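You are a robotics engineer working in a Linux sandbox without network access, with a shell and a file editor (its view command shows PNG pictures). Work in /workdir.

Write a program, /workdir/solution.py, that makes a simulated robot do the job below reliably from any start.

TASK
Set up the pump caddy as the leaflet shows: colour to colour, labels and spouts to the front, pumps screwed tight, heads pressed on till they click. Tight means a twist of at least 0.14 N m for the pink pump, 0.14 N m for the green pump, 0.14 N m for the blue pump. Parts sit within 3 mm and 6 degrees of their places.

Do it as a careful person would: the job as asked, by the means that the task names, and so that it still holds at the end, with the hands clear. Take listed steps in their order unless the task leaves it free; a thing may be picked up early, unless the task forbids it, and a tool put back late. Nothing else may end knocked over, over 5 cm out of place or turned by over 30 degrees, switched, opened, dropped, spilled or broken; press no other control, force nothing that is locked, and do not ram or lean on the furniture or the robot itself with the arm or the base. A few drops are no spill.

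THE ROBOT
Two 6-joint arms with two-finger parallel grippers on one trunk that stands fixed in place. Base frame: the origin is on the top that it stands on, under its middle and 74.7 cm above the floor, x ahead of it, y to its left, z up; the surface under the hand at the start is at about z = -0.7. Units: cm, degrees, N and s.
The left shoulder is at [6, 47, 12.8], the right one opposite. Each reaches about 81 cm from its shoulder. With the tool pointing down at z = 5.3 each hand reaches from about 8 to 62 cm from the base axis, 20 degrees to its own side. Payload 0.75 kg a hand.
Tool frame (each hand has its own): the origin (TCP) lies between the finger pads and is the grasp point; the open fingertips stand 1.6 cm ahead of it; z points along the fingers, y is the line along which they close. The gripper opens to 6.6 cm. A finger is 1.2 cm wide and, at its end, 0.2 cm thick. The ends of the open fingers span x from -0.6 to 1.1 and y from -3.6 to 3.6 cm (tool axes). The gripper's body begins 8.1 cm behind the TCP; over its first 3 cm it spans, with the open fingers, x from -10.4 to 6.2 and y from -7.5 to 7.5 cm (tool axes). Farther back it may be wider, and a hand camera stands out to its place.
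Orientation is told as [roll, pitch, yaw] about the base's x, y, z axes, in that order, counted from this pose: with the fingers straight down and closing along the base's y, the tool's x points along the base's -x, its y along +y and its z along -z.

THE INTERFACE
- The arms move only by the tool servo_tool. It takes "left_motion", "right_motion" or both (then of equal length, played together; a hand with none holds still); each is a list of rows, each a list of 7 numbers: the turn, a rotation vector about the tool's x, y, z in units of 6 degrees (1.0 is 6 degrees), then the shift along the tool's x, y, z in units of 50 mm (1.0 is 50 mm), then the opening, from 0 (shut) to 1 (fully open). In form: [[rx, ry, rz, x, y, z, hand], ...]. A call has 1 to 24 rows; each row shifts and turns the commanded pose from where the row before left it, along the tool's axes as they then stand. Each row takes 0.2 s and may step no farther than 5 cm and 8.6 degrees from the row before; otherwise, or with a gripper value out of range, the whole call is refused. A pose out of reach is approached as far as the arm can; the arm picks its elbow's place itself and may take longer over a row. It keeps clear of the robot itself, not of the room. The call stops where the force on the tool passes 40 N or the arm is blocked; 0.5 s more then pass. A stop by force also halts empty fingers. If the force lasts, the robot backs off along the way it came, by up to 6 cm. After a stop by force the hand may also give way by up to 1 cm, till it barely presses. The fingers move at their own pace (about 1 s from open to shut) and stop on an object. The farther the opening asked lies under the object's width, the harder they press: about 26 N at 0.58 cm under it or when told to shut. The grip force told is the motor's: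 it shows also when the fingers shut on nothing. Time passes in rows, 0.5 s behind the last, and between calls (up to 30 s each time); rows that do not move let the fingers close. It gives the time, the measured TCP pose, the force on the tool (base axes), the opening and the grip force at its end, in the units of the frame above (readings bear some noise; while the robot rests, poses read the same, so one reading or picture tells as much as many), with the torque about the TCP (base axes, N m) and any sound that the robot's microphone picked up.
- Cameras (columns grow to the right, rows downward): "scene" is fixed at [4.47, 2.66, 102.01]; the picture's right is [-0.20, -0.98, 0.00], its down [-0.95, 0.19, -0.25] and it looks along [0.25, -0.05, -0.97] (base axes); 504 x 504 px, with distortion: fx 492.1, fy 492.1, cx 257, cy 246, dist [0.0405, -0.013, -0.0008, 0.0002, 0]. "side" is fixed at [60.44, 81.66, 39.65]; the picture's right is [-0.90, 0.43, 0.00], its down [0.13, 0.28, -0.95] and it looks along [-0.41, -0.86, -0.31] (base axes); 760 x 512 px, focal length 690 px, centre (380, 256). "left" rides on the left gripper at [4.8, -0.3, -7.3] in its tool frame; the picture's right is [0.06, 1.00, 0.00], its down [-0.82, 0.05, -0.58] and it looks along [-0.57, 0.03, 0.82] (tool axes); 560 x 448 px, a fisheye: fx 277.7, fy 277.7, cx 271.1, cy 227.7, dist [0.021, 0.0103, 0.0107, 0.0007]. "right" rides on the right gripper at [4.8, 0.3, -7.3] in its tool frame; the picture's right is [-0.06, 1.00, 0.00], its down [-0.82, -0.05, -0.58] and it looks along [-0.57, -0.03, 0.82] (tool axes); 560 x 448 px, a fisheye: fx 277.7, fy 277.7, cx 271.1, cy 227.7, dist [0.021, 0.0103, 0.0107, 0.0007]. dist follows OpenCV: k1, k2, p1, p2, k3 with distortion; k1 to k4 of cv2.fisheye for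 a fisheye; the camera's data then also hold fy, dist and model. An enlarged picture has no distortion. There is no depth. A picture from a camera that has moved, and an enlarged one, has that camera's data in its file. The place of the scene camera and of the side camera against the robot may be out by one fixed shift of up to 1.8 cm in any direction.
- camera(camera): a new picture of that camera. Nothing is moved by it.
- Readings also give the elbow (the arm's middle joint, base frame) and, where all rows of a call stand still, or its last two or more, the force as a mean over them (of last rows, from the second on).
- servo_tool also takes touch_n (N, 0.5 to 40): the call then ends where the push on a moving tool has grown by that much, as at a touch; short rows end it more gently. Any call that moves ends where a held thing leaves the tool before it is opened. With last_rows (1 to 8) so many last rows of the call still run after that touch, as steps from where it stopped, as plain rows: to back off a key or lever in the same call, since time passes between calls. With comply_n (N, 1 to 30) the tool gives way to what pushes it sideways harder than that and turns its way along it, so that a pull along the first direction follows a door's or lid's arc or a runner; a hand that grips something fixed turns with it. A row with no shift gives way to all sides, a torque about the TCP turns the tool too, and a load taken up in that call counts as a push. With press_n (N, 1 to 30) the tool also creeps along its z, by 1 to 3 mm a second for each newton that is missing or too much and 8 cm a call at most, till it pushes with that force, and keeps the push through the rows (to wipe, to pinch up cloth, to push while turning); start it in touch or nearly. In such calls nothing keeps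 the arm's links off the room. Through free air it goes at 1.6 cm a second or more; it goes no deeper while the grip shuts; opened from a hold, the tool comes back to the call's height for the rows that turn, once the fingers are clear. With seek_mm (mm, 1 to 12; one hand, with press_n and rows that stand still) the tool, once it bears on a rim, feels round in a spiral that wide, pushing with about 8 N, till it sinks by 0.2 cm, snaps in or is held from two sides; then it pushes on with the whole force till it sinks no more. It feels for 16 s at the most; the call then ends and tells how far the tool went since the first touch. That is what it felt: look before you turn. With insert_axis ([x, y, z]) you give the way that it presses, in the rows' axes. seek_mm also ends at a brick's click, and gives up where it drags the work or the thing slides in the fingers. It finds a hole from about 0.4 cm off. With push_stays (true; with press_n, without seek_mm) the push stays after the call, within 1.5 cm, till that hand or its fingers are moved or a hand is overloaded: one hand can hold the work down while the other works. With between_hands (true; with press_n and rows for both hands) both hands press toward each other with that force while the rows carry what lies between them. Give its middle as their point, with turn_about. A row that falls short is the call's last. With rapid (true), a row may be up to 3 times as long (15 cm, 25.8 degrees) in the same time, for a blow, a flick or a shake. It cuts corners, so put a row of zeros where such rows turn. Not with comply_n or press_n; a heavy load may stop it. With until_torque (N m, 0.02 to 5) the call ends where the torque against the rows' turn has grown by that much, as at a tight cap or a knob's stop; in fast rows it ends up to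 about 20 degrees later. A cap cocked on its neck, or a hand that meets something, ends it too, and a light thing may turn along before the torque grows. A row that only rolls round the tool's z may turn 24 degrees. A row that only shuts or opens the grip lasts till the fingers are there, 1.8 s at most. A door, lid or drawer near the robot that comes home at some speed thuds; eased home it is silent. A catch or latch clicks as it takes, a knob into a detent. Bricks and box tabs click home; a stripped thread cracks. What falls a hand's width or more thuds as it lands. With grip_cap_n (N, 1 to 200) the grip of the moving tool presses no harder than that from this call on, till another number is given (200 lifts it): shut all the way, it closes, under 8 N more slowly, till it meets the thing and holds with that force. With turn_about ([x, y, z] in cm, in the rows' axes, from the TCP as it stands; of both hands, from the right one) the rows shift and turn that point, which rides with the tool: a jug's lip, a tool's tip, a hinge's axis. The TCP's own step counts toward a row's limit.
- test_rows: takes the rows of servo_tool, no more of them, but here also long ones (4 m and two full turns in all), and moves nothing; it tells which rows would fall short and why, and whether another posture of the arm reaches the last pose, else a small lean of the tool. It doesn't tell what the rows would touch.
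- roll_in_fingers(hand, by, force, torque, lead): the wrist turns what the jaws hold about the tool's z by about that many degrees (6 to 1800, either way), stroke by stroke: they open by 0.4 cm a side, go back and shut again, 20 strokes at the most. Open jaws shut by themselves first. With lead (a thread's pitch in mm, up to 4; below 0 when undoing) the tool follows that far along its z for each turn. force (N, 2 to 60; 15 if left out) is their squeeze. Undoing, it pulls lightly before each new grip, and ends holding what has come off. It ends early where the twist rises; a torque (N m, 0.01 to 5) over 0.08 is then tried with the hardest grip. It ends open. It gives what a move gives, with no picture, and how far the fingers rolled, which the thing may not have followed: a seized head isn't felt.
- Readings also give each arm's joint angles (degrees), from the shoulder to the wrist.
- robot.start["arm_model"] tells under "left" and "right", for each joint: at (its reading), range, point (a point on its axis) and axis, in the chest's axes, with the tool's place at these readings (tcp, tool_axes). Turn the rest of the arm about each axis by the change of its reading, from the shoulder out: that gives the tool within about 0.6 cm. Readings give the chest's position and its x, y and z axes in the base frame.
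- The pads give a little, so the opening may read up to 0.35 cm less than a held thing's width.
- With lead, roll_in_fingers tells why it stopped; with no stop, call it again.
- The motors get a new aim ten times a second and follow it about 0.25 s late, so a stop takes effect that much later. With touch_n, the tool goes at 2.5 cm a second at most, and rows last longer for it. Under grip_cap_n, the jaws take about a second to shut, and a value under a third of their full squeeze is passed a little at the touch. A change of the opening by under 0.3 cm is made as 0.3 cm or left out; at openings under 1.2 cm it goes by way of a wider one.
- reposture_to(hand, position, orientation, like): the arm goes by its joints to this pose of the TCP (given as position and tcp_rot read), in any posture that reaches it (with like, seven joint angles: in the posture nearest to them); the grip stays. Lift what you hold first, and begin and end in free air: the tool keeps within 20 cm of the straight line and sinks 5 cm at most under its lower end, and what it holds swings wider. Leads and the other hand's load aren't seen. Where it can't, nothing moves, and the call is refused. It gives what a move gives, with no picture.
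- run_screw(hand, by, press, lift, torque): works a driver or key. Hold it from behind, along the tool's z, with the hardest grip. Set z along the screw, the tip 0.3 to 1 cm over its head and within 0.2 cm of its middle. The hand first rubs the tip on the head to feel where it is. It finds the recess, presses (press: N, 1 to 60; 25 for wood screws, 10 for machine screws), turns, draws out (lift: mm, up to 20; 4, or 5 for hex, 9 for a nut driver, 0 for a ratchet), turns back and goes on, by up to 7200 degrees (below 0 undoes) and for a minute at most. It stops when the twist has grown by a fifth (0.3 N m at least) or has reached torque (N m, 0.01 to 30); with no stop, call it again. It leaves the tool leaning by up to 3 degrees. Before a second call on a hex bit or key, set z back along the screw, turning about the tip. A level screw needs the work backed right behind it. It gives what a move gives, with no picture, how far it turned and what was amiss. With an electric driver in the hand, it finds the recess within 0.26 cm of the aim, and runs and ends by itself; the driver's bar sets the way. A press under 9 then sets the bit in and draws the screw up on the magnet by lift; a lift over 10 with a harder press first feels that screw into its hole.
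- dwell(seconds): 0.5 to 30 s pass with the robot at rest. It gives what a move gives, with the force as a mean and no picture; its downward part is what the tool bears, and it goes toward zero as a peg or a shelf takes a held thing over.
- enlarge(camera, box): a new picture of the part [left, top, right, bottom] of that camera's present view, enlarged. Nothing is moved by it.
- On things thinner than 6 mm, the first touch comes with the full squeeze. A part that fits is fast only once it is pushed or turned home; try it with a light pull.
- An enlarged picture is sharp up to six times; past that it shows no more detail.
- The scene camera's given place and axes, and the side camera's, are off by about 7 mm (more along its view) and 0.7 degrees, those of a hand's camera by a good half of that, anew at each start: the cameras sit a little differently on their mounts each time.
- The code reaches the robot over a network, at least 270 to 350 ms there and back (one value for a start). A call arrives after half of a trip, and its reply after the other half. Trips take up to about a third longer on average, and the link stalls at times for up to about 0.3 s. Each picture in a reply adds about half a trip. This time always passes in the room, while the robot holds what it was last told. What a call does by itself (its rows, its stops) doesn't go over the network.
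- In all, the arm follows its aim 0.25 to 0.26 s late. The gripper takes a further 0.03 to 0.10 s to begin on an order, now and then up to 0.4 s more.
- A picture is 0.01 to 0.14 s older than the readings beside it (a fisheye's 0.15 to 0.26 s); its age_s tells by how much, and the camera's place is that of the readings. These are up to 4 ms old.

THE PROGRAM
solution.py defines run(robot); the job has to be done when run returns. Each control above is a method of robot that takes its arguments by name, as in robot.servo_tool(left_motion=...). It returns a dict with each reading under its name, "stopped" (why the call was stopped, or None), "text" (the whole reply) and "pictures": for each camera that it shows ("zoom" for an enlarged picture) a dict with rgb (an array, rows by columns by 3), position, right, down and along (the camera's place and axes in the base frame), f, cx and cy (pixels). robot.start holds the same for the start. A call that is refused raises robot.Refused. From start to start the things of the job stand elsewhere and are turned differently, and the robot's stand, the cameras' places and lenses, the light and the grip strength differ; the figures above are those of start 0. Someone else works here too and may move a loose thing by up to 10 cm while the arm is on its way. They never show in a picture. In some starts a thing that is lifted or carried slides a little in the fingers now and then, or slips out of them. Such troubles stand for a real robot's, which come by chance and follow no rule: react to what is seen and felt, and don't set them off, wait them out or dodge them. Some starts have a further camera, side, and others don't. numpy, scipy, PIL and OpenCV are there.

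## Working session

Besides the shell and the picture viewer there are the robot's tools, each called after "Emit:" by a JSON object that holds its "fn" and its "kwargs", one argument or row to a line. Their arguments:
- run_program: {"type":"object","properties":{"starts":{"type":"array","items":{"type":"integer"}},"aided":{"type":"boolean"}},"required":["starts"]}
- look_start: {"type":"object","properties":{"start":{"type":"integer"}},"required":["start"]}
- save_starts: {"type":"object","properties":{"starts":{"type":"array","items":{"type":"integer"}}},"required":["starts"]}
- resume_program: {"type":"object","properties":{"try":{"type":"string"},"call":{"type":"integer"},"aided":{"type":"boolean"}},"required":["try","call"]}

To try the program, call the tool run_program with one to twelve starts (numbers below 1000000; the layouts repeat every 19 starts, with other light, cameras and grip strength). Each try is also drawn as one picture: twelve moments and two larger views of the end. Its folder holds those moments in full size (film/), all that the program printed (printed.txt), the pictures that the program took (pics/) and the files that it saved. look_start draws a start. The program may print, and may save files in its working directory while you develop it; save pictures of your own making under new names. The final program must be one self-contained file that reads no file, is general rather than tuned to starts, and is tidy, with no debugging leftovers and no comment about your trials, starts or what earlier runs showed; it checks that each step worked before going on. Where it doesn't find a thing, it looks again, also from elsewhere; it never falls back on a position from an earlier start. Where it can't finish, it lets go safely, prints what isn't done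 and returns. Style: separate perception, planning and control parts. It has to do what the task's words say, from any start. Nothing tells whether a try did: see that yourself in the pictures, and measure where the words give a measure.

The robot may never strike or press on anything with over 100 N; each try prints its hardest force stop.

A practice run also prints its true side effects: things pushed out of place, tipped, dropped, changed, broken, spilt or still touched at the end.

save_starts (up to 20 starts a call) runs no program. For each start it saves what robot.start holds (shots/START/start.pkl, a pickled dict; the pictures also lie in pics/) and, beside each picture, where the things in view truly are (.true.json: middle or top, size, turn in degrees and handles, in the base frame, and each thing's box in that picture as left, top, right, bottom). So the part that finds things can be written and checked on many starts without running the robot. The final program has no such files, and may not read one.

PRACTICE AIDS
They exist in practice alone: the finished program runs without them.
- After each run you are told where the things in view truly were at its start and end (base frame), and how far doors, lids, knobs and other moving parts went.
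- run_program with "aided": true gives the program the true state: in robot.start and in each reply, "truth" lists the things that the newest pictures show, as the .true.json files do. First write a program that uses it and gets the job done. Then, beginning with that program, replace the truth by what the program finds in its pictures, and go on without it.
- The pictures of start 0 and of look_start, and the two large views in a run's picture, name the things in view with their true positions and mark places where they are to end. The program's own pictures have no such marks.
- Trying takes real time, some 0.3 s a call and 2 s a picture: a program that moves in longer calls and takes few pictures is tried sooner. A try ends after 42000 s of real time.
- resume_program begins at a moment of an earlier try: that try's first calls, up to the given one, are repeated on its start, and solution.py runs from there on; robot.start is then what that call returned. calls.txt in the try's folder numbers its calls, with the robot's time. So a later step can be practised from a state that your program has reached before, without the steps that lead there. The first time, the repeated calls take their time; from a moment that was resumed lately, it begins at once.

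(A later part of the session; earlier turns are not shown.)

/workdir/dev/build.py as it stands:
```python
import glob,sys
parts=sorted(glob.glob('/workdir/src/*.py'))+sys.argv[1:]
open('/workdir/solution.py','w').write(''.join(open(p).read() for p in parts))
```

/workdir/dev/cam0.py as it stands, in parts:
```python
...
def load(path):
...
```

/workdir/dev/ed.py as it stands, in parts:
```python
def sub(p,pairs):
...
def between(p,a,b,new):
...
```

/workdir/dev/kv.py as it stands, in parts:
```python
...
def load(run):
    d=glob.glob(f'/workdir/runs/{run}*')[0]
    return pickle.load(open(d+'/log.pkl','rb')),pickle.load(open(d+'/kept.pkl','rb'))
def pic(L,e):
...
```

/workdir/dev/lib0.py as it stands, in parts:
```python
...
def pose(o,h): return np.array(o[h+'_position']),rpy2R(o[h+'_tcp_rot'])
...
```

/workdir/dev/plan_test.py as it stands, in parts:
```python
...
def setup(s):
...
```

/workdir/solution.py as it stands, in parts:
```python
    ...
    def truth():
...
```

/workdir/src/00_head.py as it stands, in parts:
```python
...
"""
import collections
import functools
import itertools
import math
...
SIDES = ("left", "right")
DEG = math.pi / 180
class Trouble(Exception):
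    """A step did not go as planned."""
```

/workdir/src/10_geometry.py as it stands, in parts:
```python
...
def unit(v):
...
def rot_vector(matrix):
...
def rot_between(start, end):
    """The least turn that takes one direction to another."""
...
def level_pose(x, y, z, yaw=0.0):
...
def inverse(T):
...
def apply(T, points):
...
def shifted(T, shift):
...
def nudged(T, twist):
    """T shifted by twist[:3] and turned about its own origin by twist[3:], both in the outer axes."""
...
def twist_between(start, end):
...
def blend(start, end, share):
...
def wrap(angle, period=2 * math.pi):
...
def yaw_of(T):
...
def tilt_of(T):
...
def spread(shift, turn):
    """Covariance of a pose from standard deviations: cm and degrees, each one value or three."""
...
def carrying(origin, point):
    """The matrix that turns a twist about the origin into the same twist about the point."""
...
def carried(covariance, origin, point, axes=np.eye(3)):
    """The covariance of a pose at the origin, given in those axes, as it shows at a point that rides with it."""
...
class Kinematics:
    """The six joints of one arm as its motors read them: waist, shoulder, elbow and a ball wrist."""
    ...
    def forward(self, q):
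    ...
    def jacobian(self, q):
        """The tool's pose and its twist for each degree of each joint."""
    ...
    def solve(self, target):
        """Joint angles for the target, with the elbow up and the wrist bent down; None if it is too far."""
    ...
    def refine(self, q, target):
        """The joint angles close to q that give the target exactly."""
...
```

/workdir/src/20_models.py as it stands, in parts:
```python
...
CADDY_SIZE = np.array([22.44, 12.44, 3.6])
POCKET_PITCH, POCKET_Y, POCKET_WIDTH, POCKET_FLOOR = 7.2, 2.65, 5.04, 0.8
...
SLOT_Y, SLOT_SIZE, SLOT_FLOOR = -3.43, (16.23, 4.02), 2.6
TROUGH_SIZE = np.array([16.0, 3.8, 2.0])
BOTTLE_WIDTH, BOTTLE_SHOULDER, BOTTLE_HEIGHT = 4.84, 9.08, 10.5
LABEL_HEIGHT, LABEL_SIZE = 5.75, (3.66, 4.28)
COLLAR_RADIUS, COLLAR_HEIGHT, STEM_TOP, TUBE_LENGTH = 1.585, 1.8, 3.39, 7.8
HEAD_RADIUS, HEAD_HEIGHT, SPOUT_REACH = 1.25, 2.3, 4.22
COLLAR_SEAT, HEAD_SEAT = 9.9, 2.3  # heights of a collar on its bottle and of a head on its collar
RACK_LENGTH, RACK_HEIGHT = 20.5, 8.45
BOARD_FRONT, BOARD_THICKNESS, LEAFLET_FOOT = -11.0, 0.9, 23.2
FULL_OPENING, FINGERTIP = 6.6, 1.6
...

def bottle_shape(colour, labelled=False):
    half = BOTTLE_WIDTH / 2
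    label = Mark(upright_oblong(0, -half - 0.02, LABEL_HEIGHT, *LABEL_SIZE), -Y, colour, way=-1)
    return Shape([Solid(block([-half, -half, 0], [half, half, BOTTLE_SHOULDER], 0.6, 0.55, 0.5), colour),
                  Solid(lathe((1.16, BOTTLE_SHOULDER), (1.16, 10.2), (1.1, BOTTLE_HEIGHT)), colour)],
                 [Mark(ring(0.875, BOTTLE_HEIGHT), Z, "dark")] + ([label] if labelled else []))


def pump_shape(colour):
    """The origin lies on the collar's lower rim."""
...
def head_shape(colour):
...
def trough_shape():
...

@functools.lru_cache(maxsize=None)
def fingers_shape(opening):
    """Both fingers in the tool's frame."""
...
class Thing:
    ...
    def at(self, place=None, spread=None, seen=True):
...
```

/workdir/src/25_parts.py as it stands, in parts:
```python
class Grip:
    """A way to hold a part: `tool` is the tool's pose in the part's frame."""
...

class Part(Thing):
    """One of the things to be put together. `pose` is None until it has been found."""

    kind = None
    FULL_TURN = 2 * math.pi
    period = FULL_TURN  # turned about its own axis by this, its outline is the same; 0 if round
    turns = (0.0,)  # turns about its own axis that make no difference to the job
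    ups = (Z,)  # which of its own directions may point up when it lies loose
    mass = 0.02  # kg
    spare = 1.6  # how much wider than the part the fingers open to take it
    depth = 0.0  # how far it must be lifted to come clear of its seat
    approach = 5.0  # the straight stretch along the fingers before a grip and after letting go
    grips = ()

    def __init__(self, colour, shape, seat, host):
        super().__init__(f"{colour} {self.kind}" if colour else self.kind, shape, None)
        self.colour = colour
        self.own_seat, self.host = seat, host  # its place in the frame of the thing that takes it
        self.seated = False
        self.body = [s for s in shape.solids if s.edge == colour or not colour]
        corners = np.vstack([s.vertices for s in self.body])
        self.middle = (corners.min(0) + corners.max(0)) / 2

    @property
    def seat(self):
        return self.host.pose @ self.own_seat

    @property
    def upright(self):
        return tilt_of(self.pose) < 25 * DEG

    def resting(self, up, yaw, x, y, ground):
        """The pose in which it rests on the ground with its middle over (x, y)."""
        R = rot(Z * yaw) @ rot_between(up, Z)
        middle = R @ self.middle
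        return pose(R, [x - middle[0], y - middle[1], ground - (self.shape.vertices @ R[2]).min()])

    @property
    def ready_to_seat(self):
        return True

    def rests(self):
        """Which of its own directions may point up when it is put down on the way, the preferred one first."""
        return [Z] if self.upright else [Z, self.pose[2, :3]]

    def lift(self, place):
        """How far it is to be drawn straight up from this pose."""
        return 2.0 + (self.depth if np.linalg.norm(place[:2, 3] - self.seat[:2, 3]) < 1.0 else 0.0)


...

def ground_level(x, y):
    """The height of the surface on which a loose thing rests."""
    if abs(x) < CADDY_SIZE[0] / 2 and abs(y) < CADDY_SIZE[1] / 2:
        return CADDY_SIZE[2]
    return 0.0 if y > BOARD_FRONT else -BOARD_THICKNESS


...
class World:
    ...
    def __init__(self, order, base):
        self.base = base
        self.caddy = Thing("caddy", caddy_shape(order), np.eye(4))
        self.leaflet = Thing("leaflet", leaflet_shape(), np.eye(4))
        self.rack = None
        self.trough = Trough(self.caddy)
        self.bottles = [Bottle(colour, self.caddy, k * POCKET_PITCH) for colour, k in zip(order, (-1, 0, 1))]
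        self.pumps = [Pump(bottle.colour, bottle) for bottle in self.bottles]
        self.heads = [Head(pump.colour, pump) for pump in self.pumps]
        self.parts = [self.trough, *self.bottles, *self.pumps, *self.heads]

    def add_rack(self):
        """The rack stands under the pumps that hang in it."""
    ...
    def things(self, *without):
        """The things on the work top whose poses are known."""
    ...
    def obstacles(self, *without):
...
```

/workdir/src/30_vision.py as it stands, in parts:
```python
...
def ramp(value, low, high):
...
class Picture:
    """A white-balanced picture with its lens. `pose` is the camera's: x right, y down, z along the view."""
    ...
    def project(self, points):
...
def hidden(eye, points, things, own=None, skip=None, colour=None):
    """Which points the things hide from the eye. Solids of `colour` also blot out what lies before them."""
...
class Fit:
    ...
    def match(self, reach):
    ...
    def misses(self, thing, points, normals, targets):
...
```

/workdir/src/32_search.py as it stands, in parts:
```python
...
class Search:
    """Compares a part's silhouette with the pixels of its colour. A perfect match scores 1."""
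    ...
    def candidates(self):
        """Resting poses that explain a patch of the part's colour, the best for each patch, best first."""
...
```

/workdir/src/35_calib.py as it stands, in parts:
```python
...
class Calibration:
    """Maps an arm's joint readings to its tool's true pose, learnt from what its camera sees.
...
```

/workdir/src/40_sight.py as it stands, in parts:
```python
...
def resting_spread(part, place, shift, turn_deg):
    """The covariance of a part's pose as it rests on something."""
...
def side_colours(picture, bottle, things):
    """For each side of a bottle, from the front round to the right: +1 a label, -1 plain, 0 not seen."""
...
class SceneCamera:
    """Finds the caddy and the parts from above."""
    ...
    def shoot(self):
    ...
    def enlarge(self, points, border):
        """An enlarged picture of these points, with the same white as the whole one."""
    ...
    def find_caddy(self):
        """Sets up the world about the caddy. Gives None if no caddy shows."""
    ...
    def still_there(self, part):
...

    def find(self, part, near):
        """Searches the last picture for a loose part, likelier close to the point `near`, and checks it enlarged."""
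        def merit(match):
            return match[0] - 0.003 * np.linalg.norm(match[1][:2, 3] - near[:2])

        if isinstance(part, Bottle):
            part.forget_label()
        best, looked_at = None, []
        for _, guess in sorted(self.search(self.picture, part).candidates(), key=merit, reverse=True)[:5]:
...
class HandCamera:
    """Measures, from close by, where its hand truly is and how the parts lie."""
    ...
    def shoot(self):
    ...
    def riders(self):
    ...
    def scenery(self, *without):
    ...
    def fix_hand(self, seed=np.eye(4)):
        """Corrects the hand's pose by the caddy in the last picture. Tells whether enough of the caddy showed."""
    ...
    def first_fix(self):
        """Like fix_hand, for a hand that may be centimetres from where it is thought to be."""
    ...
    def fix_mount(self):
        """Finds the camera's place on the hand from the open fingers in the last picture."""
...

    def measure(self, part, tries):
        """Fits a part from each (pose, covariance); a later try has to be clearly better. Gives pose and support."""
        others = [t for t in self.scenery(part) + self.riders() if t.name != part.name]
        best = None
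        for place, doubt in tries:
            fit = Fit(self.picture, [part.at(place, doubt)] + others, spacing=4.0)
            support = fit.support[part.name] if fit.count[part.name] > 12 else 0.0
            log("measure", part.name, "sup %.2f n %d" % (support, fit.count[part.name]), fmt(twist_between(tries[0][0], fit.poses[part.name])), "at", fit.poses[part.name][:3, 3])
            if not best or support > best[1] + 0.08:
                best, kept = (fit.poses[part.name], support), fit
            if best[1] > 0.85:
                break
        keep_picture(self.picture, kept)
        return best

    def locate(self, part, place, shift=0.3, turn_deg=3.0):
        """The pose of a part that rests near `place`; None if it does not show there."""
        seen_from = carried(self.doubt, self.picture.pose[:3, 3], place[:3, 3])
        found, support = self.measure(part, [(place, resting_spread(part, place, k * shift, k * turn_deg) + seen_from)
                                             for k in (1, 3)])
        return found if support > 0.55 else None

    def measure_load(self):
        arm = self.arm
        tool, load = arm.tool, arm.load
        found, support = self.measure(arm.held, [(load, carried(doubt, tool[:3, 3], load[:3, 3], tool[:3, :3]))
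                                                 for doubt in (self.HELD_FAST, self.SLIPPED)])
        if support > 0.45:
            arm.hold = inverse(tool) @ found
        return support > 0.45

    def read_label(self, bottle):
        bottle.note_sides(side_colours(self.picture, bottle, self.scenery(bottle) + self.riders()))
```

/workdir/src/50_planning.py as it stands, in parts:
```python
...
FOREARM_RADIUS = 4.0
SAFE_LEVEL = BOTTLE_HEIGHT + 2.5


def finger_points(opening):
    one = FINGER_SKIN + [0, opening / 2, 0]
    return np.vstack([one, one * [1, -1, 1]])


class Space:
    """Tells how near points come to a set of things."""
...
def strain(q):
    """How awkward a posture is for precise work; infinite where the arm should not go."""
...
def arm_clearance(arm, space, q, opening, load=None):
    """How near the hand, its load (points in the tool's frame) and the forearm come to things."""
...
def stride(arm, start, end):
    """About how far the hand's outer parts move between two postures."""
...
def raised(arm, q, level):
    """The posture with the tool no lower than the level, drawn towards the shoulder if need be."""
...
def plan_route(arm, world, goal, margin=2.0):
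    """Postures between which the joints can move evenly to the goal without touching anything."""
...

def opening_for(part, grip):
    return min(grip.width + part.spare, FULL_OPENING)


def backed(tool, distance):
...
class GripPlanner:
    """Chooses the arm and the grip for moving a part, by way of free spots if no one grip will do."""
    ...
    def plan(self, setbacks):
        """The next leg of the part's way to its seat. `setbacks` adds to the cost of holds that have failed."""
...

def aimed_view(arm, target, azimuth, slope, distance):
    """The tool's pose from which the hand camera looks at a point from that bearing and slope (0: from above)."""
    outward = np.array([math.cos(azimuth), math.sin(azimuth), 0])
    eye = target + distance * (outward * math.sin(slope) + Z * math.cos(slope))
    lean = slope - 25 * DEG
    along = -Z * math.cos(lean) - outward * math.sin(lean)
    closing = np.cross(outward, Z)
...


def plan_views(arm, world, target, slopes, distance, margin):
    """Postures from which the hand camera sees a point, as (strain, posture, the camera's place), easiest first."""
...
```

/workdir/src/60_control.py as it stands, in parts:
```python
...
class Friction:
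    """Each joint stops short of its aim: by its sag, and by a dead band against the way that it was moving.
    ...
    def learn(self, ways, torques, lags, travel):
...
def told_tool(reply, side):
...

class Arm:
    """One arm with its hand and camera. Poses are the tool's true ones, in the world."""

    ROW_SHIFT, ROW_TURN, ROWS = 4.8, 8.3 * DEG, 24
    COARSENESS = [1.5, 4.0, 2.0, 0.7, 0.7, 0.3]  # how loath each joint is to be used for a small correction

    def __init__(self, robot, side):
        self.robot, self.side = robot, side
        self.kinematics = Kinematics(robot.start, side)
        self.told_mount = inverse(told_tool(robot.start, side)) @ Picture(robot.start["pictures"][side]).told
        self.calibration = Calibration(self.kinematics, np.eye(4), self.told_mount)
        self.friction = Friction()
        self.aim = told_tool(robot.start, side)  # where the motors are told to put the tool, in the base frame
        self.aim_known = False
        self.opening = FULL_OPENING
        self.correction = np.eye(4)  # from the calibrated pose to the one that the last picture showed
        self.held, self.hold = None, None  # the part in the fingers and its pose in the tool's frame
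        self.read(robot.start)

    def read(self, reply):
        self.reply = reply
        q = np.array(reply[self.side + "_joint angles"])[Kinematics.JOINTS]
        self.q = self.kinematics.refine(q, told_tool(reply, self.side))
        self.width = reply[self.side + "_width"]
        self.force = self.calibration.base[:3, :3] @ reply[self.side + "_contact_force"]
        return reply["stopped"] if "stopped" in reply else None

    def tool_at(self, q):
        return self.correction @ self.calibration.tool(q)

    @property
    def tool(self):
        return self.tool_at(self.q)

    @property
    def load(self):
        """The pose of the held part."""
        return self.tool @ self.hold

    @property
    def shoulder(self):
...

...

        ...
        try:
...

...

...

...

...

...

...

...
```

```bash
cd /workdir && grep "trough" runs/013_start13/log.txt | cut -c1-170 | head -30; cat runs/014_start13/solution.py; cut -c1-200 runs/014_start13/log.txt
```

```text
[17] trough cand 0.79 sup 0.93 [ 2.61 14.03 -0.11]
[47] trough (array([ 2.61, 14.03, -0.11]), 19) 
[47] LEG trough right lean 0 at [-2.50  0.00  2.00] cost 0.10 True [ 0.00 -3.43  2.60]
[50] measure trough sup 0.83 n 125 [-0.00  0.01  0.23 -0.01  0.19  0.13] at [  2.61  14.04   0.13]
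[50] measure trough sup 0.83 n 125 [-0.00  0.01  0.23 -0.01  0.18  0.13] at [  2.61  14.04   0.13]
[52] measure trough sup 0.80 n 128 [-0.01 -0.00 -0.02 -0.03  0.08 -0.15] at [  2.60  14.04   0.10]
[52] measure trough sup 0.80 n 128 [-0.01 -0.00 -0.02 -0.03  0.08 -0.15] at [  2.60  14.04   0.10]
[55] gripped trough 3.71 32.0
[56] measure trough sup 0.73 n 112 [ 0.01 -0.08 -0.02 -0.17  0.23 -0.37] at [  2.63  13.96   0.08]
[56] measure trough sup 0.75 n 114 [ 0.01 -0.10 -0.01 -0.51  0.25 -0.35] at [  2.63  13.95   0.08]
[59] measure trough sup 0.64 n 97 [-0.07 -0.09  0.13 -0.05  0.23  0.64] at [ 0.05 -3.42  5.65]
[59] measure trough sup 0.54 n 81 [-0.56 -0.07  0.45 -0.18 11.82 -2.39] at [-0.45 -3.40  5.98]
[62] measure trough sup 0.54 n 82 [-0.04 -0.08  0.24 -0.03  1.04  0.68] at [ 0.01 -3.53  4.85]
[62] measure trough sup 0.47 n 71 [-0.51  0.00  0.92  0.44 14.94 -3.15] at [-0.46 -3.45  5.54]
[71] measure trough sup 0.68 n 104 [ 0.01  0.08  0.00  0.02  1.68 -0.29] at [-0.16 -3.46  2.86]
[71] measure trough sup 0.84 n 121 [-0.27 -0.42 -0.12 -0.25  1.42 -0.65] at [-0.43 -3.97  2.74]
[74] measure trough sup 0.88 n 138 [-0.01 -0.03  0.61 -0.07  0.07  0.11] at [-0.42 -4.02  3.36]
import numpy as np
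np.set_printoptions(precision=2,suppress=True,linewidth=190)
def run(robot):
    f=open('log.txt','w')
    def truth():
        o=robot.camera(camera='right'); print('truth',[(t['name'][:9],t['centre'],t['yaw'],t['tilt']) for t in o['truth'] if t['name'] in('pink pump','pump caddy','pink shampoo bottle')],file=f,flush=True)
    def go(rows,**k):
        o=robot.servo_tool(right_motion=rows,**k); return o
    done=False
    for stroke in range(3):
        go([[0,0,0,0,0,0,4.8/6.6]])
        go([[0,0,-4,0,0,0,4.8/6.6]]*11+[[0,0,0,0,0,0,4.8/6.6]])
        o=go([[0,0,0,0,0,0,0]],grip_cap_n=200); j0=o['right_joint angles'][6]; turned=0; step=12
        while turned<264:
            o=go([[0,0,step/6,0,0,0.2*step/360/5,0],[0,0,0,0,0,0,0]]); turned+=step
            tw=o['right_wrist_torque'][2]
            print(turned,'lag %.1f'%(turned+j0-o['right_joint angles'][6]),'tw',tw,o['right_position'],o['right_contact_force'],o['right_width'],o.get('heard',''),o['stopped'] or '',file=f,flush=True)
            if abs(tw)>0.13:
                step=3; truth()
            if abs(tw)>0.6 or o.get('heard'): done=True; break
        truth()
        if done: break
    o=go([[0,0,0,0,0,0,4.8/6.6]]); truth()
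12 lag 0.9 tw 0.13 [28.13, -1.83, 12.56] [3.9, 8.5, 7.2] 3.04  
24 lag 1.5 tw 0.26 [28.14, -1.87, 12.54] [0.6, 1.6, -0.7] 3.04  
truth [('pink sham', [28.3, -2.6, 6.4], -107.0, 0), ('pink pump', [28.3, -2.6, 8.2], -58.0, 0), ('pump cadd', [24.0, -8.9, 2.2], -104.0, 0)]
27 lag 1.4 tw 0.26 [28.14, -1.88, 12.54] [2.6, 3.8, 2.0] 3.04  
truth [('pink sham', [28.3, -2.6, 6.4], -107.0, 0), ('pink pump', [28.3, -2.6, 8.2], -61.0, 0), ('pump cadd', [24.0, -8.9, 2.2], -104.0, 0)]
30 lag 1.5 tw 0.29 [28.13, -1.9, 12.55] [1.0, 0.2, 0.3] 3.04  
truth [('pink sham', [28.3, -2.6, 6.4], -107.0, 0), ('pink pump', [28.3, -2.6, 8.2], -63.0, 0), ('pump cadd', [24.0, -8.9, 2.2], -104.0, 0)]
33 lag 1.4 tw 0.26 [28.13, -1.91, 12.54] [0.6, 1.9, 0.1] 3.04  
truth [('pink sham', [28.3, -2.6, 6.4], -107.0, 0), ('pink pump', [28.3, -2.6, 8.2], -66.0, 0), ('pump cadd', [24.0, -8.9, 2.2], -104.0, 0)]
36 lag 1.3 tw 0.31 [28.15, -1.93, 12.54] [3.5, 3.7, 0.9] 3.04  
truth [('pink sham', [28.3, -2.6, 6.4], -107.0, 0), ('pink pump', [28.3, -2.6, 8.2], -68.0, 0), ('pump cadd', [24.0, -8.9, 2.2], -104.0, 0)]
39 lag 1.2 tw 0.23 [28.21, -1.95, 12.54] [4.0, 6.6, 6.6] 3.04  
truth [('pink sham', [28.3, -2.6, 6.4], -107.0, 0), ('pink pump', [28.3, -2.6, 8.2], -68.0, 0), ('pump cadd', [24.0, -8.9, 2.2], -104.0, 0)]
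42 lag 1.6 tw 0.37 [28.29, -2.02, 12.55] [5.6, 8.1, 7.2] 3.04  
truth [('pink sham', [28.3, -2.6, 6.4], -107.0, 0), ('pink pump', [28.3, -2.6, 8.2], -68.0, 0), ('pump cadd', [24.0, -8.9, 2.2], -104.0, 0)]
45 lag 1.1 tw 0.12 [28.37, -2.07, 12.54] [4.0, 5.9, 7.3] 3.01  
48 lag 1.5 tw 0.29 [28.41, -2.12, 12.53] [1.9, -0.3, 4.9] 2.98  
truth [('pink sham', [28.3, -2.6, 6.4], -107.0, 0), ('pink pump', [28.3, -2.6, 8.2], -68.0, 0), ('pump cadd', [24.0, -8.9, 2.2], -104.0, 0)]
51 lag 0.7 tw 0.11 [28.45, -2.2, 12.54] [1.8, -1.6, 5.4] 2.91  
54 lag 0.9 tw 0.1 [28.5, -2.24, 12.54] [-0.9, -5.4, 2.5] 2.85  
57 lag 1.4 tw 0.17 [28.5, -2.33, 12.53] [-0.7, -7.0, 2.0] 2.82  
truth [('pink sham', [28.3, -2.5, 6.4], -106.0, 0), ('pink pump', [28.3, -2.5, 8.2], -67.0, 0), ('pump cadd', [24.0, -8.9, 2.2], -104.0, 0)]
60 lag 1.1 tw 0.21 [28.51, -2.28, 12.58] [3.6, 1.3, 6.0] 2.78  
truth [('pink sham', [28.3, -2.4, 6.5], -105.0, 1), ('pink pump', [28.2, -2.4, 8.3], -66.0, 1), ('pump cadd', [24.0, -8.9, 2.2], -104.0, 0)]
63 lag 2.7 tw 0.64 [28.51, -2.31, 12.58] [-0.4, -7.4, 0.8] 2.78  
truth [('pink sham', [28.3, -2.5, 6.5], -106.0, 1), ('pink pump', [28.3, -2.4, 8.3], -67.0, 1), ('pump cadd', [24.0, -8.9, 2.2], -104.0, 0)]
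truth [('pink sham', [28.3, -2.5, 6.5], -106.0, 1), ('pink pump', [28.3, -2.4, 8.3], -67.0, 1), ('pump cadd', [24.0, -8.9, 2.2], -104.0, 0)]
truth [('pink sham', [28.3, -2.6, 6.4], -106.0, 0), ('pink pump', [28.3, -2.6, 8.2], -67.0, 0), ('pump cadd', [24.0, -8.9, 2.2], -104.0, 0)]
```

```bash
cd /workdir/dev && cat plan_test.py route_test.py && cat > t20.py <<'E'
from dv import *
for n in range(19):
    st=pickle.load(open(f'/workdir/shots/{n}/start.pkl','rb'))
    tr=json.load(open(glob.glob(f'/workdir/shots/{n}/pics/*scene*.true.json')[0])) if glob.glob(f'/workdir/shots/{n}/pics/*scene*.true.json') else None
    if tr is None: print(n,'no truth'); continue
    ts=tr if isinstance(tr,list) else tr.get('things',tr)
    c=[t for t in ts if t['name']=='pump caddy'][0]
    C=level_pose(c['centre'][0],c['centre'][1],c['foot_top_z'][0],c['yaw']*DEG)
    out=[]
    for x in (-7.2,0,7.2):
        p=apply(C,[x,2.65,0]); d=[math.hypot(p[0]-6,p[1]-y) for y in (47,-47)]
        k=Kinematics(st,SIDES[int(np.argmin(d))])
        el=[k.solve(pose(FINGERS_DOWN,p+Z*z)) for z in (12.7,16.5,19)]
        out.append('%s %.1f '%('LR'[int(np.argmin(d))],min(d))+' '.join('%3.0f'%q[2] if q is not None else ' --' for q in el))
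    print(n,C[:3,3],c['yaw'],' | '.join(out))
E
python3 t20.py
```

```text
from dv import *
NAMES={'pink bottle':'pink shampoo bottle','green bottle':'green conditioner bottle','blue bottle':'blue body wash bottle','trough':'drip trough'}
def tname(n): return NAMES.get(n) or (n if n.endswith('pump') else n.replace('head','pump head'))
class FakeRobot:
    def __init__(s,start): s.start=start
def setup(s):
    start=pickle.load(open(f'../shots/{s}/start.pkl','rb')); T={}
    for f in glob.glob(f'../shots/{s}/pics/*.true.json'):
        for t in json.load(open(f))['things']: T[t['name']]=t
    P=[T[c+' pump'] for c in COLOURS]; m=np.mean([t['centre'] for t in P],0); C=level_pose(*m[:2],m[2]-6.22,P[0]['yaw']*DEG)@level_pose(-25.5,-4.06,0); W=World(COLOURS,inverse(C))
    for p in W.parts:
        t=T.get(tname(p.name))
        if t is None: print('missing',p.name); continue
        R=rot(Z*t['yaw']*DEG)
        if t['tilt']>45: R=R@rot(X*math.pi/2)
        v=p.shape.vertices; p.pose=W.base@pose(R,t['centre']-R@((v.min(0)+v.max(0))/2))
    W.add_rack(); arms=[Arm(FakeRobot(start),side) for side in SIDES]
    for a in arms: a.calibration=Calibration(a.kinematics,W.base,a.told_mount); a.q=PARKED.copy()
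    return W,arms
if __name__=='__main__':
  for s in map(int,sys.argv[1:]):
    W,arms=setup(s); out=[]; t0=time.time()
    for p in W.parts:
        if p.pose is None: p.pose=p.seat; p.seated=True; continue
        txt=p.name[0]+p.kind[0]+':'
        for k in range(4):
            p.label_known=p.upright
            try: leg=GripPlanner(arms,W,p).plan({})
            except Trouble as t: txt+='FAIL'; break
            txt+='%s%d/%.1f%s'%(leg.arm.side[0].upper(),leg.grip.lean,leg.cost,'' if leg.final else '>(%d,%d)'%tuple(leg.end[:2,3])); p.pose=leg.end
            if leg.final: break
        p.pose=p.seat; p.seated=True; out.append(txt)
    print(s,' '.join(out),'%.0fs'%(time.time()-t0),flush=True)
from plan_test import *
def go(W,arms,arm,goal,txt):
    if goal is None: txt.append('!IK'); return
    for o in arms:
        if o is not arm and abs(o.q-PARKED).max()>8: go1(W,o,PARKED,txt)
    go1(W,arm,goal,txt)
def go1(W,arm,goal,txt):
    t=time.time()
    try:
        r=plan_route(arm,W,goal); txt.append(str(len(r)) if time.time()-t<2 else '%d(%.0fs)'%(len(r),time.time()-t))
    except Trouble: txt.append('!ROUTE')
    arm.q=goal.copy()
for s in map(int,sys.argv[1:]):
    W,arms=setup(s); out=[]; t0=time.time()
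    for p in [W.trough,*W.bottles[::-1],*W.pumps,*W.heads]:
        if p.pose is None: p.pose=p.seat; p.seated=True; continue
        txt=[p.name[0]+p.kind[0]+':']
        for k in range(4):
            p.label_known=p.upright
            try: leg=GripPlanner(arms,W,p).plan({})
            except Trouble as t: txt.append('FAIL'); break
            a=leg.arm; txt.append('%s%d/%.1f%s['%(a.side[0].upper(),leg.grip.lean,leg.cost,'' if leg.final else '>'))
            a.width=opening_for(p,leg.grip); T=leg.start@leg.grip.tool
            go(W,arms,a,a.solve(backed(T,p.approach)),txt)
            a.held,a.hold,a.width=p,inverse(leg.grip.tool),leg.grip.width; a.q=a.solve(shifted(T,Z*p.lift(leg.start)))
            T=leg.end@leg.grip.tool
            go(W,arms,a,a.solve(shifted(T,Z*p.lift(leg.end))),txt)
            a.held=None; a.width=opening_for(p,leg.grip); a.q=a.solve(backed(T,p.approach)); p.pose=leg.end; txt.append(']')
            if leg.final: break
        p.pose=p.seat; p.seated=True; out.append(''.join(txt))
    print(s,' '.join(out),'%.0fs'%(time.time()-t0),flush=True)
0 [29.40 -3.70  0.20] -99.0 L 51.7  59  51  45 | R 50.2  65  58  53 | R 43.6  86  81  77Traceback (most recent call last):
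  File "/workdir/dev/t20.py", line 7, in <module>
    c=[t for t in ts if t['name']=='pump caddy'][0]
      ~~~~~~~~~~~~~~~~~~~~~~~~~~~~~~~~~~~~~~~~~~^^^
IndexError: list index out of range
```

```bash
cd /workdir/dev && cat > t20.py <<'E'
from plan_test import *
for n in range(19):
    W,arms=setup(n); C=inverse(W.base)
    out=[]
    for x in (-7.2,0,7.2):
        p=apply(C,[x,2.65,0]); d=[math.hypot(p[0]-6,p[1]-y) for y in (47,-47)]
        k=arms[int(np.argmin(d))].kinematics
        el=[k.solve(pose(FINGERS_DOWN,p+Z*z)) for z in (12.7,16.5,19)]
        out.append('%s %.1f '%('LR'[int(np.argmin(d))],min(d))+' '.join('%3.0f'%q[2] if q is not None else ' --' for q in el))
    print(n,C[:3,3],' | '.join(out))
E
python3 t20.py
```

```text
0 [29.58 -3.68  0.18] L 51.8  59  51  44 | R 50.3  65  58  52 | R 43.7  86  81  76
1 [24.23 -5.75  0.78] L 50.5  63  55  49 | R 46.1  78  72  68 | R 39.5  96  91  87
2 [28.23 -5.25  0.68] L 51.9  57  49  42 | R 48.4  71  64  59 | R 42.1  90  84  80
3 [28.19 -2.27  0.58] L 49.0  69  62  57 | R 51.1  61  53  47 | R 44.9  82  76  72
4 [ 31.01   0.35   0.78] L 47.9  73  66  61 | L 54.1  45  34  19 | R 49.1  68  62  56
5 [ 30.40   3.79   0.68] L 44.9  82  76  72 | L 50.9  61  54  47 | R 51.4  59  51  45
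6 [ 30.53   7.86   0.18] L 42.2  90  85  81 | L 47.7  74  68  63 | L 53.7  49  39  30
7 [26.93 -3.68  0.88] L 49.9  65  58  52 | R 49.2  68  61  56 | R 42.7  88  82  78
8 [26.60 -7.31 -0.12] R 52.4  56  48  41 | R 45.8  80  75  70 | R 39.5  98  92  88
9 [28.06 -5.58  0.68] L 52.1  56  48  41 | R 48.1  72  66  61 | R 41.8  91  85  81
10 [25.56 -8.48  0.78] R 50.8  61  54  48 | R 44.0  85  79  75 | R 37.2 102  97  93
11 [28.59 -4.33  0.88] L 50.9  61  53  47 | R 49.5  66  59  54 | R 43.4  86  80  76
12 [29.39 -6.32  0.38] L 53.6  49  39  29 | R 48.1  72  66  61 | R 41.8  91  86  82
13 [23.90 -8.94  0.38] R 49.6  67  60  55 | R 42.6  89  83  79 | R 35.7 106 101  97
14 [28.58 -0.42 -0.12] L 47.8  74  68  63 | R 52.8  54  46  38 | R 46.5  78  73  68
15 [22.88 -8.38  0.48] R 49.8  66  59  54 | R 42.9  88  83  78 | R 36.1 105 100  96
16 [28.38 -7.71  0.08] R 52.9  53  45  37 | R 46.2  79  73  69 | R 39.7  97  92  88
17 [ 30.55   2.04   0.28] L 46.3  78  72  68 | L 52.5  55  47  39 | R 50.1  65  58  53
18 [25.21 -8.21  0.88] R 51.0  61  53  47 | R 44.3  83  78  73 | R 37.9 100  95  91
```

```bash
cd /workdir/dev && cat > e1.py <<'E'
from ed import *
sub('src/20_models.py',[("COLLAR_SEAT, HEAD_SEAT = 9.9, 2.3","COLLAR_SEAT, HEAD_SEAT = 9.25, 2.3")])

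# ---------------- parts
between('src/25_parts.py','class Part(Thing):','def ground_level','''class Part(Thing):
    """One of the things to be put together. `pose` is None until it has been found."""

    kind = None
    FULL_TURN = 2 * math.pi
    period = FULL_TURN  # turned about its own axis by this, its outline is the same; 0 if round
    turns = (0.0,)  # turns about its own axis that make no difference to the job
    ups = (Z,)  # which of its own directions may point up when it lies loose
    mass = 0.02  # kg
    spare = 1.6  # how much wider than the part the fingers open to take it
    approach = 5.0  # the straight stretch along the fingers before a grip and after letting go
    gates = ()  # the heights over its seat at which it has to find its way into an opening, the highest first
    proud = 0.0  # how high over its seat it stands until it is screwed or pressed home
    play = 0.12  # how far from where its seat is thought to be it can sit
    seating_force = 6.0  # N
    grips = ()

    def __init__(self, colour, shape, seat, host):
        super().__init__(f"{colour} {self.kind}" if colour else self.kind, shape, None)
        self.colour = colour
        self.own_seat, self.host = seat, host  # its place in the frame of the thing that takes it
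        self.seated, self.fastened = False, not self.proud
        self.last_seen = np.zeros(3)
        self.body = [s for s in shape.solids if s.edge == colour or not colour]
        corners = np.vstack([s.vertices for s in self.body])
        self.middle = (corners.min(0) + corners.max(0)) / 2

    @property
    def seat(self):
        return self.host.pose @ self.own_seat

    @property
    def upright(self):
        return tilt_of(self.pose) < 25 * DEG

    @property
    def ready_to_seat(self):
        return True

    @property
    def done(self):
        return self.seated and self.fastened and self.faces_front

    @property
    def faces_front(self):
        return not self.period or min(abs(wrap(yaw_of(self.pose) - turn)) for turn in self.turns) < 4.5 * DEG

    @property
    def turned_to_fit(self):
        return self.faces_front

    def over_seat(self, place, within=1.5):
        ready = not isinstance(self.host, Part) or self.host.seated
        return ready and place is not None and np.linalg.norm(place[:2, 3] - self.seat[:2, 3]) < within

    def note(self, place):
        """Takes in a measured pose. In its seat the part stands upright, within its play."""
        self.pose, self.last_seen = place, place[:3, 3]
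        self.seated = (self.over_seat(place, 0.2 + self.play) and self.ready_to_seat and self.turned_to_fit
                       and tilt_of(place) < 5 * DEG and -0.4 < self.height_over_seat < 0.3 + 1.3 * self.proud)
        if self.seated:
            offset = np.clip((place - self.seat)[:3, 3], [-self.play, -self.play, 0], [self.play, self.play, 2 * self.proud])
            self.pose = level_pose(*self.seat[:3, 3] + offset, yaw_of(place))

    @property
    def height_over_seat(self):
        """Of its highest point."""
        return apply(self.pose, self.shape.vertices)[:, 2].max() - apply(self.seat, self.shape.vertices)[:, 2].max()

    def lose(self):
        if self.pose is not None:
            self.last_seen = self.pose[:3, 3]
        self.pose, self.seated = None, False

    def resting(self, up, yaw, x, y, ground):
        """The pose in which it rests on the ground with its middle over (x, y)."""
        R = rot(Z * yaw) @ rot_between(up, Z)
        middle = R @ self.middle
        return pose(R, [x - middle[0], y - middle[1], ground - (self.shape.vertices @ R[2]).min()])

    def rests(self):
        """Which of its own directions may point up when it is put down on the way, the preferred one first."""
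        return [Z] if self.upright else [Z, self.pose[2, :3]]

    def lift(self, place):
        """How far it is to be drawn straight up from this pose."""
        return 2.0 + (self.gates[0] if self.over_seat(place) else 0.0)


class Trough(Part):
    kind, period, turns, gates = "trough", math.pi, (0.0, math.pi), (CADDY_SIZE[2] - SLOT_FLOOR,)
    grips = [Grip([x, 0, TROUGH_SIZE[2]], 0, lean, [0.3, 0, 1.0], TROUGH_SIZE[1], abs(x + 2.5) / 5)
             for x in (-2.5, 0.0, 2.5) for lean in (0, -15, -30, -45, 15, 30)]

    def __init__(self, caddy):
        super().__init__(None, trough_shape(), level_pose(0, SLOT_Y, SLOT_FLOOR), caddy)


class Bottle(Part):
    kind, period, ups, gates = "bottle", math.pi / 2, (Z, Y), (CADDY_SIZE[2] - POCKET_FLOOR,)
    mass, approach, seating_force = 0.2, 6.5, 10.0
    grips = [Grip([0, 0, z], closing, lean, [0.2, 0, 0.6], BOTTLE_WIDTH, cost)
             for z, cost, leans in ((7.4, 0.0, (0, -15, -30, -45, 15, 30)), (6.0, 0.5, (-45, -60, -75, 45, 60)), (5.0, 0.0, (-90, 90)))
             for closing in (0, 90, 180, 270) for lean in leans]

    def __init__(self, colour, caddy, x):
        super().__init__(colour, bottle_shape(colour), level_pose(x, POCKET_Y, POCKET_FLOOR), caddy)
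        self.forget_label()

    @property
    def ready_to_seat(self):
        return self.label_known

    def lose(self):
        super().lose()
        self.forget_label()

    def forget_label(self):
        self.label_known, self.shape = False, bottle_shape(self.colour)
        self.sides = np.zeros(4)  # for each side, from the front round to the right: above 0 a label, below 0 plain

    def note_sides(self, verdicts):
        """Takes in what a picture showed of its sides, and turns the pose's front to the label once that is sure."""
        self.sides = self.sides + verdicts
        best, second = np.argsort(-self.sides, kind="stable")[:2]
        self.label_known = self.sides[best] > max(0, self.sides[second]) or self.sides[best] == 0 > self.sides[second]
        self.shape = bottle_shape(self.colour, self.label_known)
        if self.label_known:
            self.pose, self.sides = self.pose @ pose(rot(Z * best * math.pi / 2)), np.roll(self.sides, -best)
        self.note(self.pose)


class Pump(Part):
    kind, period, turns, ups = "pump", 0.0, np.arange(24) * 15 * DEG, (Z, unit([0, 1, 0.17]))
    gates = (TUBE_LENGTH + BOTTLE_HEIGHT - COLLAR_SEAT, BOTTLE_HEIGHT - COLLAR_SEAT)
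    proud, play = 0.75, 0.25
    grips = [Grip([0, 0, 0.85], 0, lean, [0.0 if lean == 0 else 0.25, 0, 1.0], 2 * COLLAR_RADIUS)
             for lean in (0, -15, -30, -45, -60, 15, 30, 45)]
    twisting_grips = [Grip([0, 0, 1.0], closing, 0, [0, 0, 1.0], 2 * COLLAR_RADIUS) for closing in range(0, 360, 10)]

    def __init__(self, colour, bottle):
        super().__init__(colour, pump_shape(colour), level_pose(0, 0, COLLAR_SEAT), bottle)

    def resting(self, up, yaw, x, y, ground):
        """Upright, it hangs in the rack."""
        return level_pose(x, y, RACK_HEIGHT, yaw) if up[2] == 1 else super().resting(up, yaw, x, y, ground)

    def rests(self):
        return [] if self.upright else [self.pose[2, :3]]

    def lift(self, place):
        return super().lift(place) if self.over_seat(place) or tilt_of(place) > 25 * DEG else TUBE_LENGTH + 1.5


class Head(Part):
    kind, ups, gates, spare, approach = "head", (Z,), (STEM_TOP - HEAD_SEAT,), 1.2, 4.5
    proud, play, seating_force = 0.4, 0.25, 10.0
    grips = [Grip([0, 0, 1.75], side + off, lean, [0.2, 0, 0.8], 2 * HEAD_RADIUS, (off / 40) ** 2)
             for side in (90, 270) for off in (0, -18, 18, -35, 35) for lean in (0, -15, -30, -45, 15, 30, 45)]
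    twisting_grips = [grip for grip in grips if not grip.lean]
    pressing_grips = [Grip([0, 0, HEAD_HEIGHT + 0.3], closing, lean, [0.3, 0, FINGERTIP], 0.0)
                      for closing in range(0, 360, 20) for lean in (0, -12, -24)]

    def __init__(self, colour, pump):
        super().__init__(colour, head_shape(colour), level_pose(0, 0, HEAD_SEAT), pump)

    @property
    def seat(self):
        """The spout points to the caddy's front, however the pump is turned."""
        return pose(position=apply(self.host.pose, self.own_seat[:3, 3]))

    @property
    def turned_to_fit(self):
        return True


''')
sub('src/25_parts.py',[("""        self.parts = [self.trough, *self.bottles, *self.pumps, *self.heads]
""","""        self.steps = [[self.trough], self.bottles, self.pumps, self.heads]
        self.parts = sum(self.steps, [])
""")])
sub('src/20_models.py',[("def bottle_shape(colour, labelled=False):","@functools.lru_cache(maxsize=None)\ndef bottle_shape(colour, labelled=False):")])

# ---------------- control
between('src/60_control.py','class Arm:',None,'''class Arm:
    """One arm with its hand. Poses are the tool's true ones, in the world."""

    ROW_SHIFT, ROW_TURN, ROW_ROLL, ROWS = 4.8, 8.3 * DEG, 23.0, 24
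    COARSENESS = [1.5, 4.0, 2.0, 0.7, 0.7, 0.3]  # how loath each joint is to be used for a small correction
    STIFFNESS = np.array([0.75, 4.6, 4.0, 0.18, 0.65, 0.18])  # N m for each degree that a joint is held back
    MOST_GIVE = 6.0  # degrees by which a joint may be held back in pressing
    CALLS_PER_RESET = 14

    def __init__(self, robot, side):
        self.robot, self.side = robot, side
        self.kinematics = Kinematics(robot.start, side)
        self.told_mount = inverse(told_tool(robot.start, side)) @ Picture(robot.start["pictures"][side]).told
        self.calibration = Calibration(self.kinematics, np.eye(4), self.told_mount)
        self.friction = Friction()
        self.aim = told_tool(robot.start, side)  # where the motors are told to put the tool, in the base frame
        self.aim_age = math.inf  # rows add to the aim, so it is known less well with each call
        self.opening = FULL_OPENING
        self.correction = np.eye(4)  # from the calibrated pose to the one that the last picture showed
        self.held, self.hold, self.grip = None, None, None  # the part in the fingers, its pose in the tool's frame
        self.sounds = ""
        self.read(robot.start)

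    def read(self, reply):
        q = np.array(reply[self.side + "_joint angles"])[Kinematics.JOINTS]
        self.q = self.kinematics.refine(q, told_tool(reply, self.side))
        self.width = reply[self.side + "_width"]
        self.twist = reply[self.side + "_wrist_torque"][2]  # against screwing down
        self.sounds += str(reply.get("heard") or "")
        self.reply = reply  # DEV
        return reply.get("stopped")

    def tool_at(self, q):
        return self.correction @ self.calibration.tool(q)

    @property
    def tool(self):
        return self.tool_at(self.q)

    @property
    def load(self):
        """The pose of the held part."""
        return self.tool @ self.hold

    @property
    def grips_load(self):
        return abs(self.width + 0.15 - self.grip.width) < 0.5

    @property
    def shoulder(self):
        return apply(self.calibration.base, self.kinematics.shoulder)

    @property
    def rolled(self):
        """How far the wrist stands turned in the way that screws down, in degrees."""
        return self.q @ self.kinematics.roll

    def solve(self, target):
        return self.calibration.solve(inverse(self.correction) @ target)

    def rates(self, q, point):
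        """The twist at a point of the tool's frame for each degree of each joint."""
        tool, axes = self.tool_at(q), np.kron(np.eye(2), self.calibration.base[:3, :3])
        return carrying(tool[:3, 3], apply(tool, point)) @ axes @ self.kinematics.jacobian(q)[1]

    def torques(self, q):
        return self.kinematics.torques(q, self.held.mass if self.held else 0.0)

    def lead(self, q, ways):
        return self.friction.lead(ways, self.torques(q))

    # ---- commands to the robot

    def reset_aim(self):
        """Sets the motors' aim to where the arm is; to be done in free air."""
        aim = self.kinematics.forward(self.q + self.lead(self.q, np.zeros(6)))
        turn = Rotation.from_matrix(aim[:3, :3] @ FINGERS_DOWN).as_euler("xyz", degrees=True)
        with contextlib.suppress(self.robot.Refused):
            self.read(self.robot.reposture_to(hand=self.side, position=aim[:3, 3].tolist(), orientation=turn.tolist(),
                                              like=np.insert(self.q, 2, 0.0).tolist()))
            self.aim, self.aim_age = aim, 0

    def play(self, moves, **options):
        """Plays moves of the tool in its own axes, one a row. Tells why it stopped, if it did."""
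        for first in range(0, len(moves), self.ROWS):
            batch = moves[first:first + self.ROWS]
            rows = [[*np.round(np.r_[rot_vector(T[:3, :3]) / (6 * DEG), T[:3, 3] / 5], 9).tolist(),
                     float(self.opening / FULL_OPENING)] for T in batch]
            try:
                stopped = self.read(self.robot.servo_tool(**{self.side + "_motion": rows}, **options))
            except self.robot.Refused as refusal:
                raise Trouble(f"a move of the {self.side} arm was refused: {refusal}") from None
            self.aim, self.aim_age = functools.reduce(np.matmul, batch, self.aim), self.aim_age + 1
            if stopped:
                log("stopped", stopped[:150])
                self.aim, self.aim_age = self.kinematics.forward(self.q), math.inf
                return stopped
        return None

    def send(self, aims):
        """Plays aims of the tool in the base frame, one a row where they are near enough."""
        steps = [self.aim]
        for end in aims:
            last = steps[-1]
            twist = twist_between(last, end)
            count = math.ceil(max(np.linalg.norm(twist[:3]) / self.ROW_SHIFT,
                                  np.linalg.norm(twist[3:]) / self.ROW_TURN, 1e-6))
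            steps += [nudged(last, twist * (k + 1) / count) for k in range(count)]
        return self.play([inverse(a) @ b for a, b in zip(steps, steps[1:])])

    def roll(self, degrees, pace=ROW_ROLL, **options):
        """Turns the last joint alone, by `pace` degrees a row at most."""
        count = math.ceil(max(abs(degrees), 1e-6) / pace)
        return self.play([pose(rot(Z * degrees * DEG / count))] * count, **options)

    def set_opening(self, opening):
        self.opening = opening
        self.play([np.eye(4)])

    # ---- moves

    def follow(self, path, free=True):
        """Leads the joints along a path, one posture a row, each ahead by what its friction takes."""
        aims, ways, turned_at, start = [], np.zeros(6), self.q.copy(), self.q
        for q in path:
            moved = q - turned_at
            ways = np.where(abs(moved) > 0.06, np.sign(moved), ways)
            turned_at = np.where((abs(moved) > 0.06) | (moved * ways > 0), q, turned_at)
            aims.append(q + self.lead(q, ways))
        stopped = self.send([self.kinematics.forward(q) for q in aims + aims[-1:] * 2])
        if free and not stopped:
            self.friction.learn(ways, self.torques(self.q), aims[-1] - self.q, abs(self.q - start).max())
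        return stopped

    def travel(self, route):
        """Moves the joints evenly from posture to posture, easing off at each."""
        if self.aim_age > self.CALLS_PER_RESET:
            self.reset_aim()
        path, last, pace = [], self.q, 0.7 if self.held else 0.95
        for q in route:
            shift, turn = stride(self, last, q)
            rows = max(shift / self.ROW_SHIFT, turn / self.ROW_TURN) / pace
            speeds = np.minimum(np.minimum(np.arange(1, rows + 3), np.arange(1, rows + 3)[::-1]), 2.5)
            path += [last + (q - last) * share for share in np.cumsum(speeds) / speeds.sum()]
            last = q
        stopped = self.follow(path)
        if stopped:
            raise Trouble(f"the {self.side} arm was stopped on its way: {stopped}")

    def straight(self, target, step):
        """Postures that lead the tool straight to the target, `step` apart."""
        start = self.tool
        twist = twist_between(start, target)
        count = math.ceil(max(np.linalg.norm(twist[:3]), 15 * np.linalg.norm(twist[3:]), 1e-6) / step)
        path = [self.solve(nudged(start, twist * (k + 1) / count)) for k in range(count)]
        if any(q is None or np.any(q < self.kinematics.limits[:, 0]) or np.any(q > self.kinematics.limits[:, 1])
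               for q in path) or abs(np.diff([self.q] + path, axis=0)).max() > 25:
            raise Trouble(f"the {self.side} arm cannot reach there")
        return path

    def move(self, target, step=1.2):
        stopped = self.follow(self.straight(target, step))
        if stopped:
            raise Trouble(f"the {self.side} hand was stopped: {stopped}")

    def push(self, target, step=0.5):
        """Moves straight towards a target that the tool may not get to. Gives by how much it fell short."""
        way = unit(target[:3, 3] - self.tool[:3, 3])
        self.follow(self.straight(target, step), free=False)
        log("push left", fmt(twist_between(self.tool, target)), "F", self.reply[self.side + "_contact_force"], "w", self.width)
        return way @ (target[:3, 3] - self.tool[:3, 3])

    def press(self, target, force, point):
        """Bears straight down with a force (N) at a point of the tool's frame, keeping the tool over the target."""
        q = self.straight(shifted(target, Z * (self.tool[2, 3] - target[2, 3])), 5.0)[-1]
        give = -force * self.rates(q, point)[2] / (100 * DEG) / self.STIFFNESS
        give /= max(1.0, abs(give).max() / self.MOST_GIVE)
        aim = self.kinematics.forward(q + give + self.lead(q, np.clip((q + give - self.q) / 0.1, -1, 1)))
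        stopped = self.send([blend(self.aim, aim, share) for share in (0.4, 0.7, 1.0, 1.0)])
        log("press %.0f left" % force, fmt(twist_between(self.tool, target)), "F", self.reply[self.side + "_contact_force"], "give", give, self.reply.get("heard", ""))
        return stopped

    def relax(self):
        """Takes the push off whatever the hand touches."""
        self.follow([self.q], free=False)

    def settle(self, target, point=(0, 0, 0), shift=0.06, turn=0.7 * DEG, tries=5):
        """Corrects the last small error as it shows at a point of the tool's frame, best with the finest joints."""
        allowed = np.r_[shift, shift, 0.22, np.broadcast_to(turn, 3)]
        for n in range(tries + 1):
            tool = self.tool
            miss = carrying(tool[:3, 3], apply(tool, point)) @ twist_between(tool, target) / allowed
            if abs(miss).max() < 1 or n == tries:
                break
            J = self.rates(self.q, point) / allowed[:, None]
            self.follow([self.q + np.linalg.solve(J.T @ J + np.diag(self.COARSENESS) ** 2, J.T @ miss)])
        log("settled", n, fmt(miss * allowed))
''')
sub('src/00_head.py',[("import collections\n","import collections\nimport contextlib\n")])

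# ---------------- sight
between('src/40_sight.py','    def find(self, part, near):','\n\n# =====','''    def find(self, part):
        """Searches the last picture for a lost part, likelier close to where it was, and checks it enlarged."""
        def merit(match):
            return match[0] - 0.003 * np.linalg.norm(match[1][:2, 3] - part.last_seen[:2])

        best, looked_at = None, []
        for _, guess in sorted(self.search(self.picture, part).candidates(), key=merit, reverse=True)[:5]:
            middle = apply(guess, part.middle)
            if any(np.linalg.norm(middle - point) < 4 for point in looked_at):
                continue
            looked_at.append(middle)
            picture = self.enlarge(apply(guess, part.shape.vertices), 3)
            for score, place in self.search(picture, part).candidates()[:3]:
                others = [t.at(seen=False) for t in self.world.things(part)]
                fit = Fit(picture, [part.at(place, resting_spread(part, place, 0.2, 4))] + others)
                worth = merit((0.5 * (score + fit.support[part.name]), place))
                log(part.name, "cand %.2f sup %.2f" % (score, fit.support[part.name]), fit.poses[part.name][:3, 3], fit.poses[part.name][2, :3])
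                if score > 0.55 and (not best or worth > best[0]):
                    best = worth, fit.poses[part.name], picture
            if best and best[0] > 0.68:
                break
        if best and best[0] > 0.45:
            part.note(best[1])
            if isinstance(part, Bottle):
                part.note_sides(side_colours(best[2], part, self.world.things(part)))

    def survey(self):
        """Brings the poses of the loose parts up to date."""
        self.shoot()
        world = self.world
        parts = [p for p in (*world.bottles, *world.heads, *world.pumps, world.trough) if not p.over_seat(p.pose)]
        moved = [p for p in parts if not self.still_there(p)]
        for part in moved:
            part.lose()
        for part in moved:
            self.find(part)
        if world.rack is None:
            world.add_rack()
''')
between('src/40_sight.py','    def measure(self, part, tries):',None,'''    def measure(self, part, tries):
        """Fits a part from each (pose, covariance); a later try has to be clearly better. Gives pose and support."""
        others = [t for t in self.scenery(part) + self.riders() if t.name != part.name]
        best = None
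        for place, doubt in tries:
            fit = Fit(self.picture, [part.at(place, doubt)] + others, spacing=4.0)
            support = fit.support[part.name] if fit.count[part.name] > 12 else 0.0
            log("measure", part.name, "sup %.2f n %d" % (support, fit.count[part.name]), fmt(twist_between(tries[0][0], fit.poses[part.name])), "at", fit.poses[part.name][:3, 3])
            if not best or support > best[1] + 0.08:
                best = fit.poses[part.name], support
                kept = fit  # DEV
            if best[1] > 0.85:
                break
        keep_picture(self.picture, kept)
        return best

    def locate(self, part, place, shift=0.3, turn_deg=3.0):
        """The pose of a part that rests near `place`, level or else askew; None if it does not show there."""
        seen_from = carried(self.doubt, self.picture.pose[:3, 3], place[:3, 3])
        doubts = [resting_spread(part, place, k * shift, k * turn_deg) for k in (1, 3)]
        doubts.append(carried(spread(1.5 * shift, 2 * turn_deg), apply(place, part.middle), place[:3, 3]))
        found, support = self.measure(part, [(place, doubt + seen_from) for doubt in doubts])
        return found if support > 0.55 else None

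    def search(self, part):
        """Searches the whole of the last picture for a lost part."""
        picture = self.picture
        search = Search(picture, part, self.scenery(part), picture.pose[2, 3], float(np.median(picture.hsv[..., 1])))
        for guess in [place for score, place in search.candidates()[:3] if score > 0.5] + [part.seat]:
            found = self.locate(part, guess)
            if found is not None:
                part.note(found)
                return

    def measure_load(self):
        arm = self.arm
        tool, load = arm.tool, arm.load
        found, support = self.measure(arm.held, [(load, carried(doubt, tool[:3, 3], load[:3, 3], tool[:3, :3]))
                                                 for doubt in (self.HELD_FAST, self.SLIPPED)])
        if support > 0.45:
            arm.hold = inverse(tool) @ found

    def read_label(self, bottle):
        bottle.note_sides(side_colours(self.picture, bottle, self.scenery(bottle) + self.riders()))
''')

# ---------------- planning
sub('src/50_planning.py',[('''def opening_for(part, grip):
    return min(grip.width + part.spare, FULL_OPENING)
''','''def opening_for(part, grip):
    return min(grip.width + part.spare, FULL_OPENING) if grip.width else 0.0
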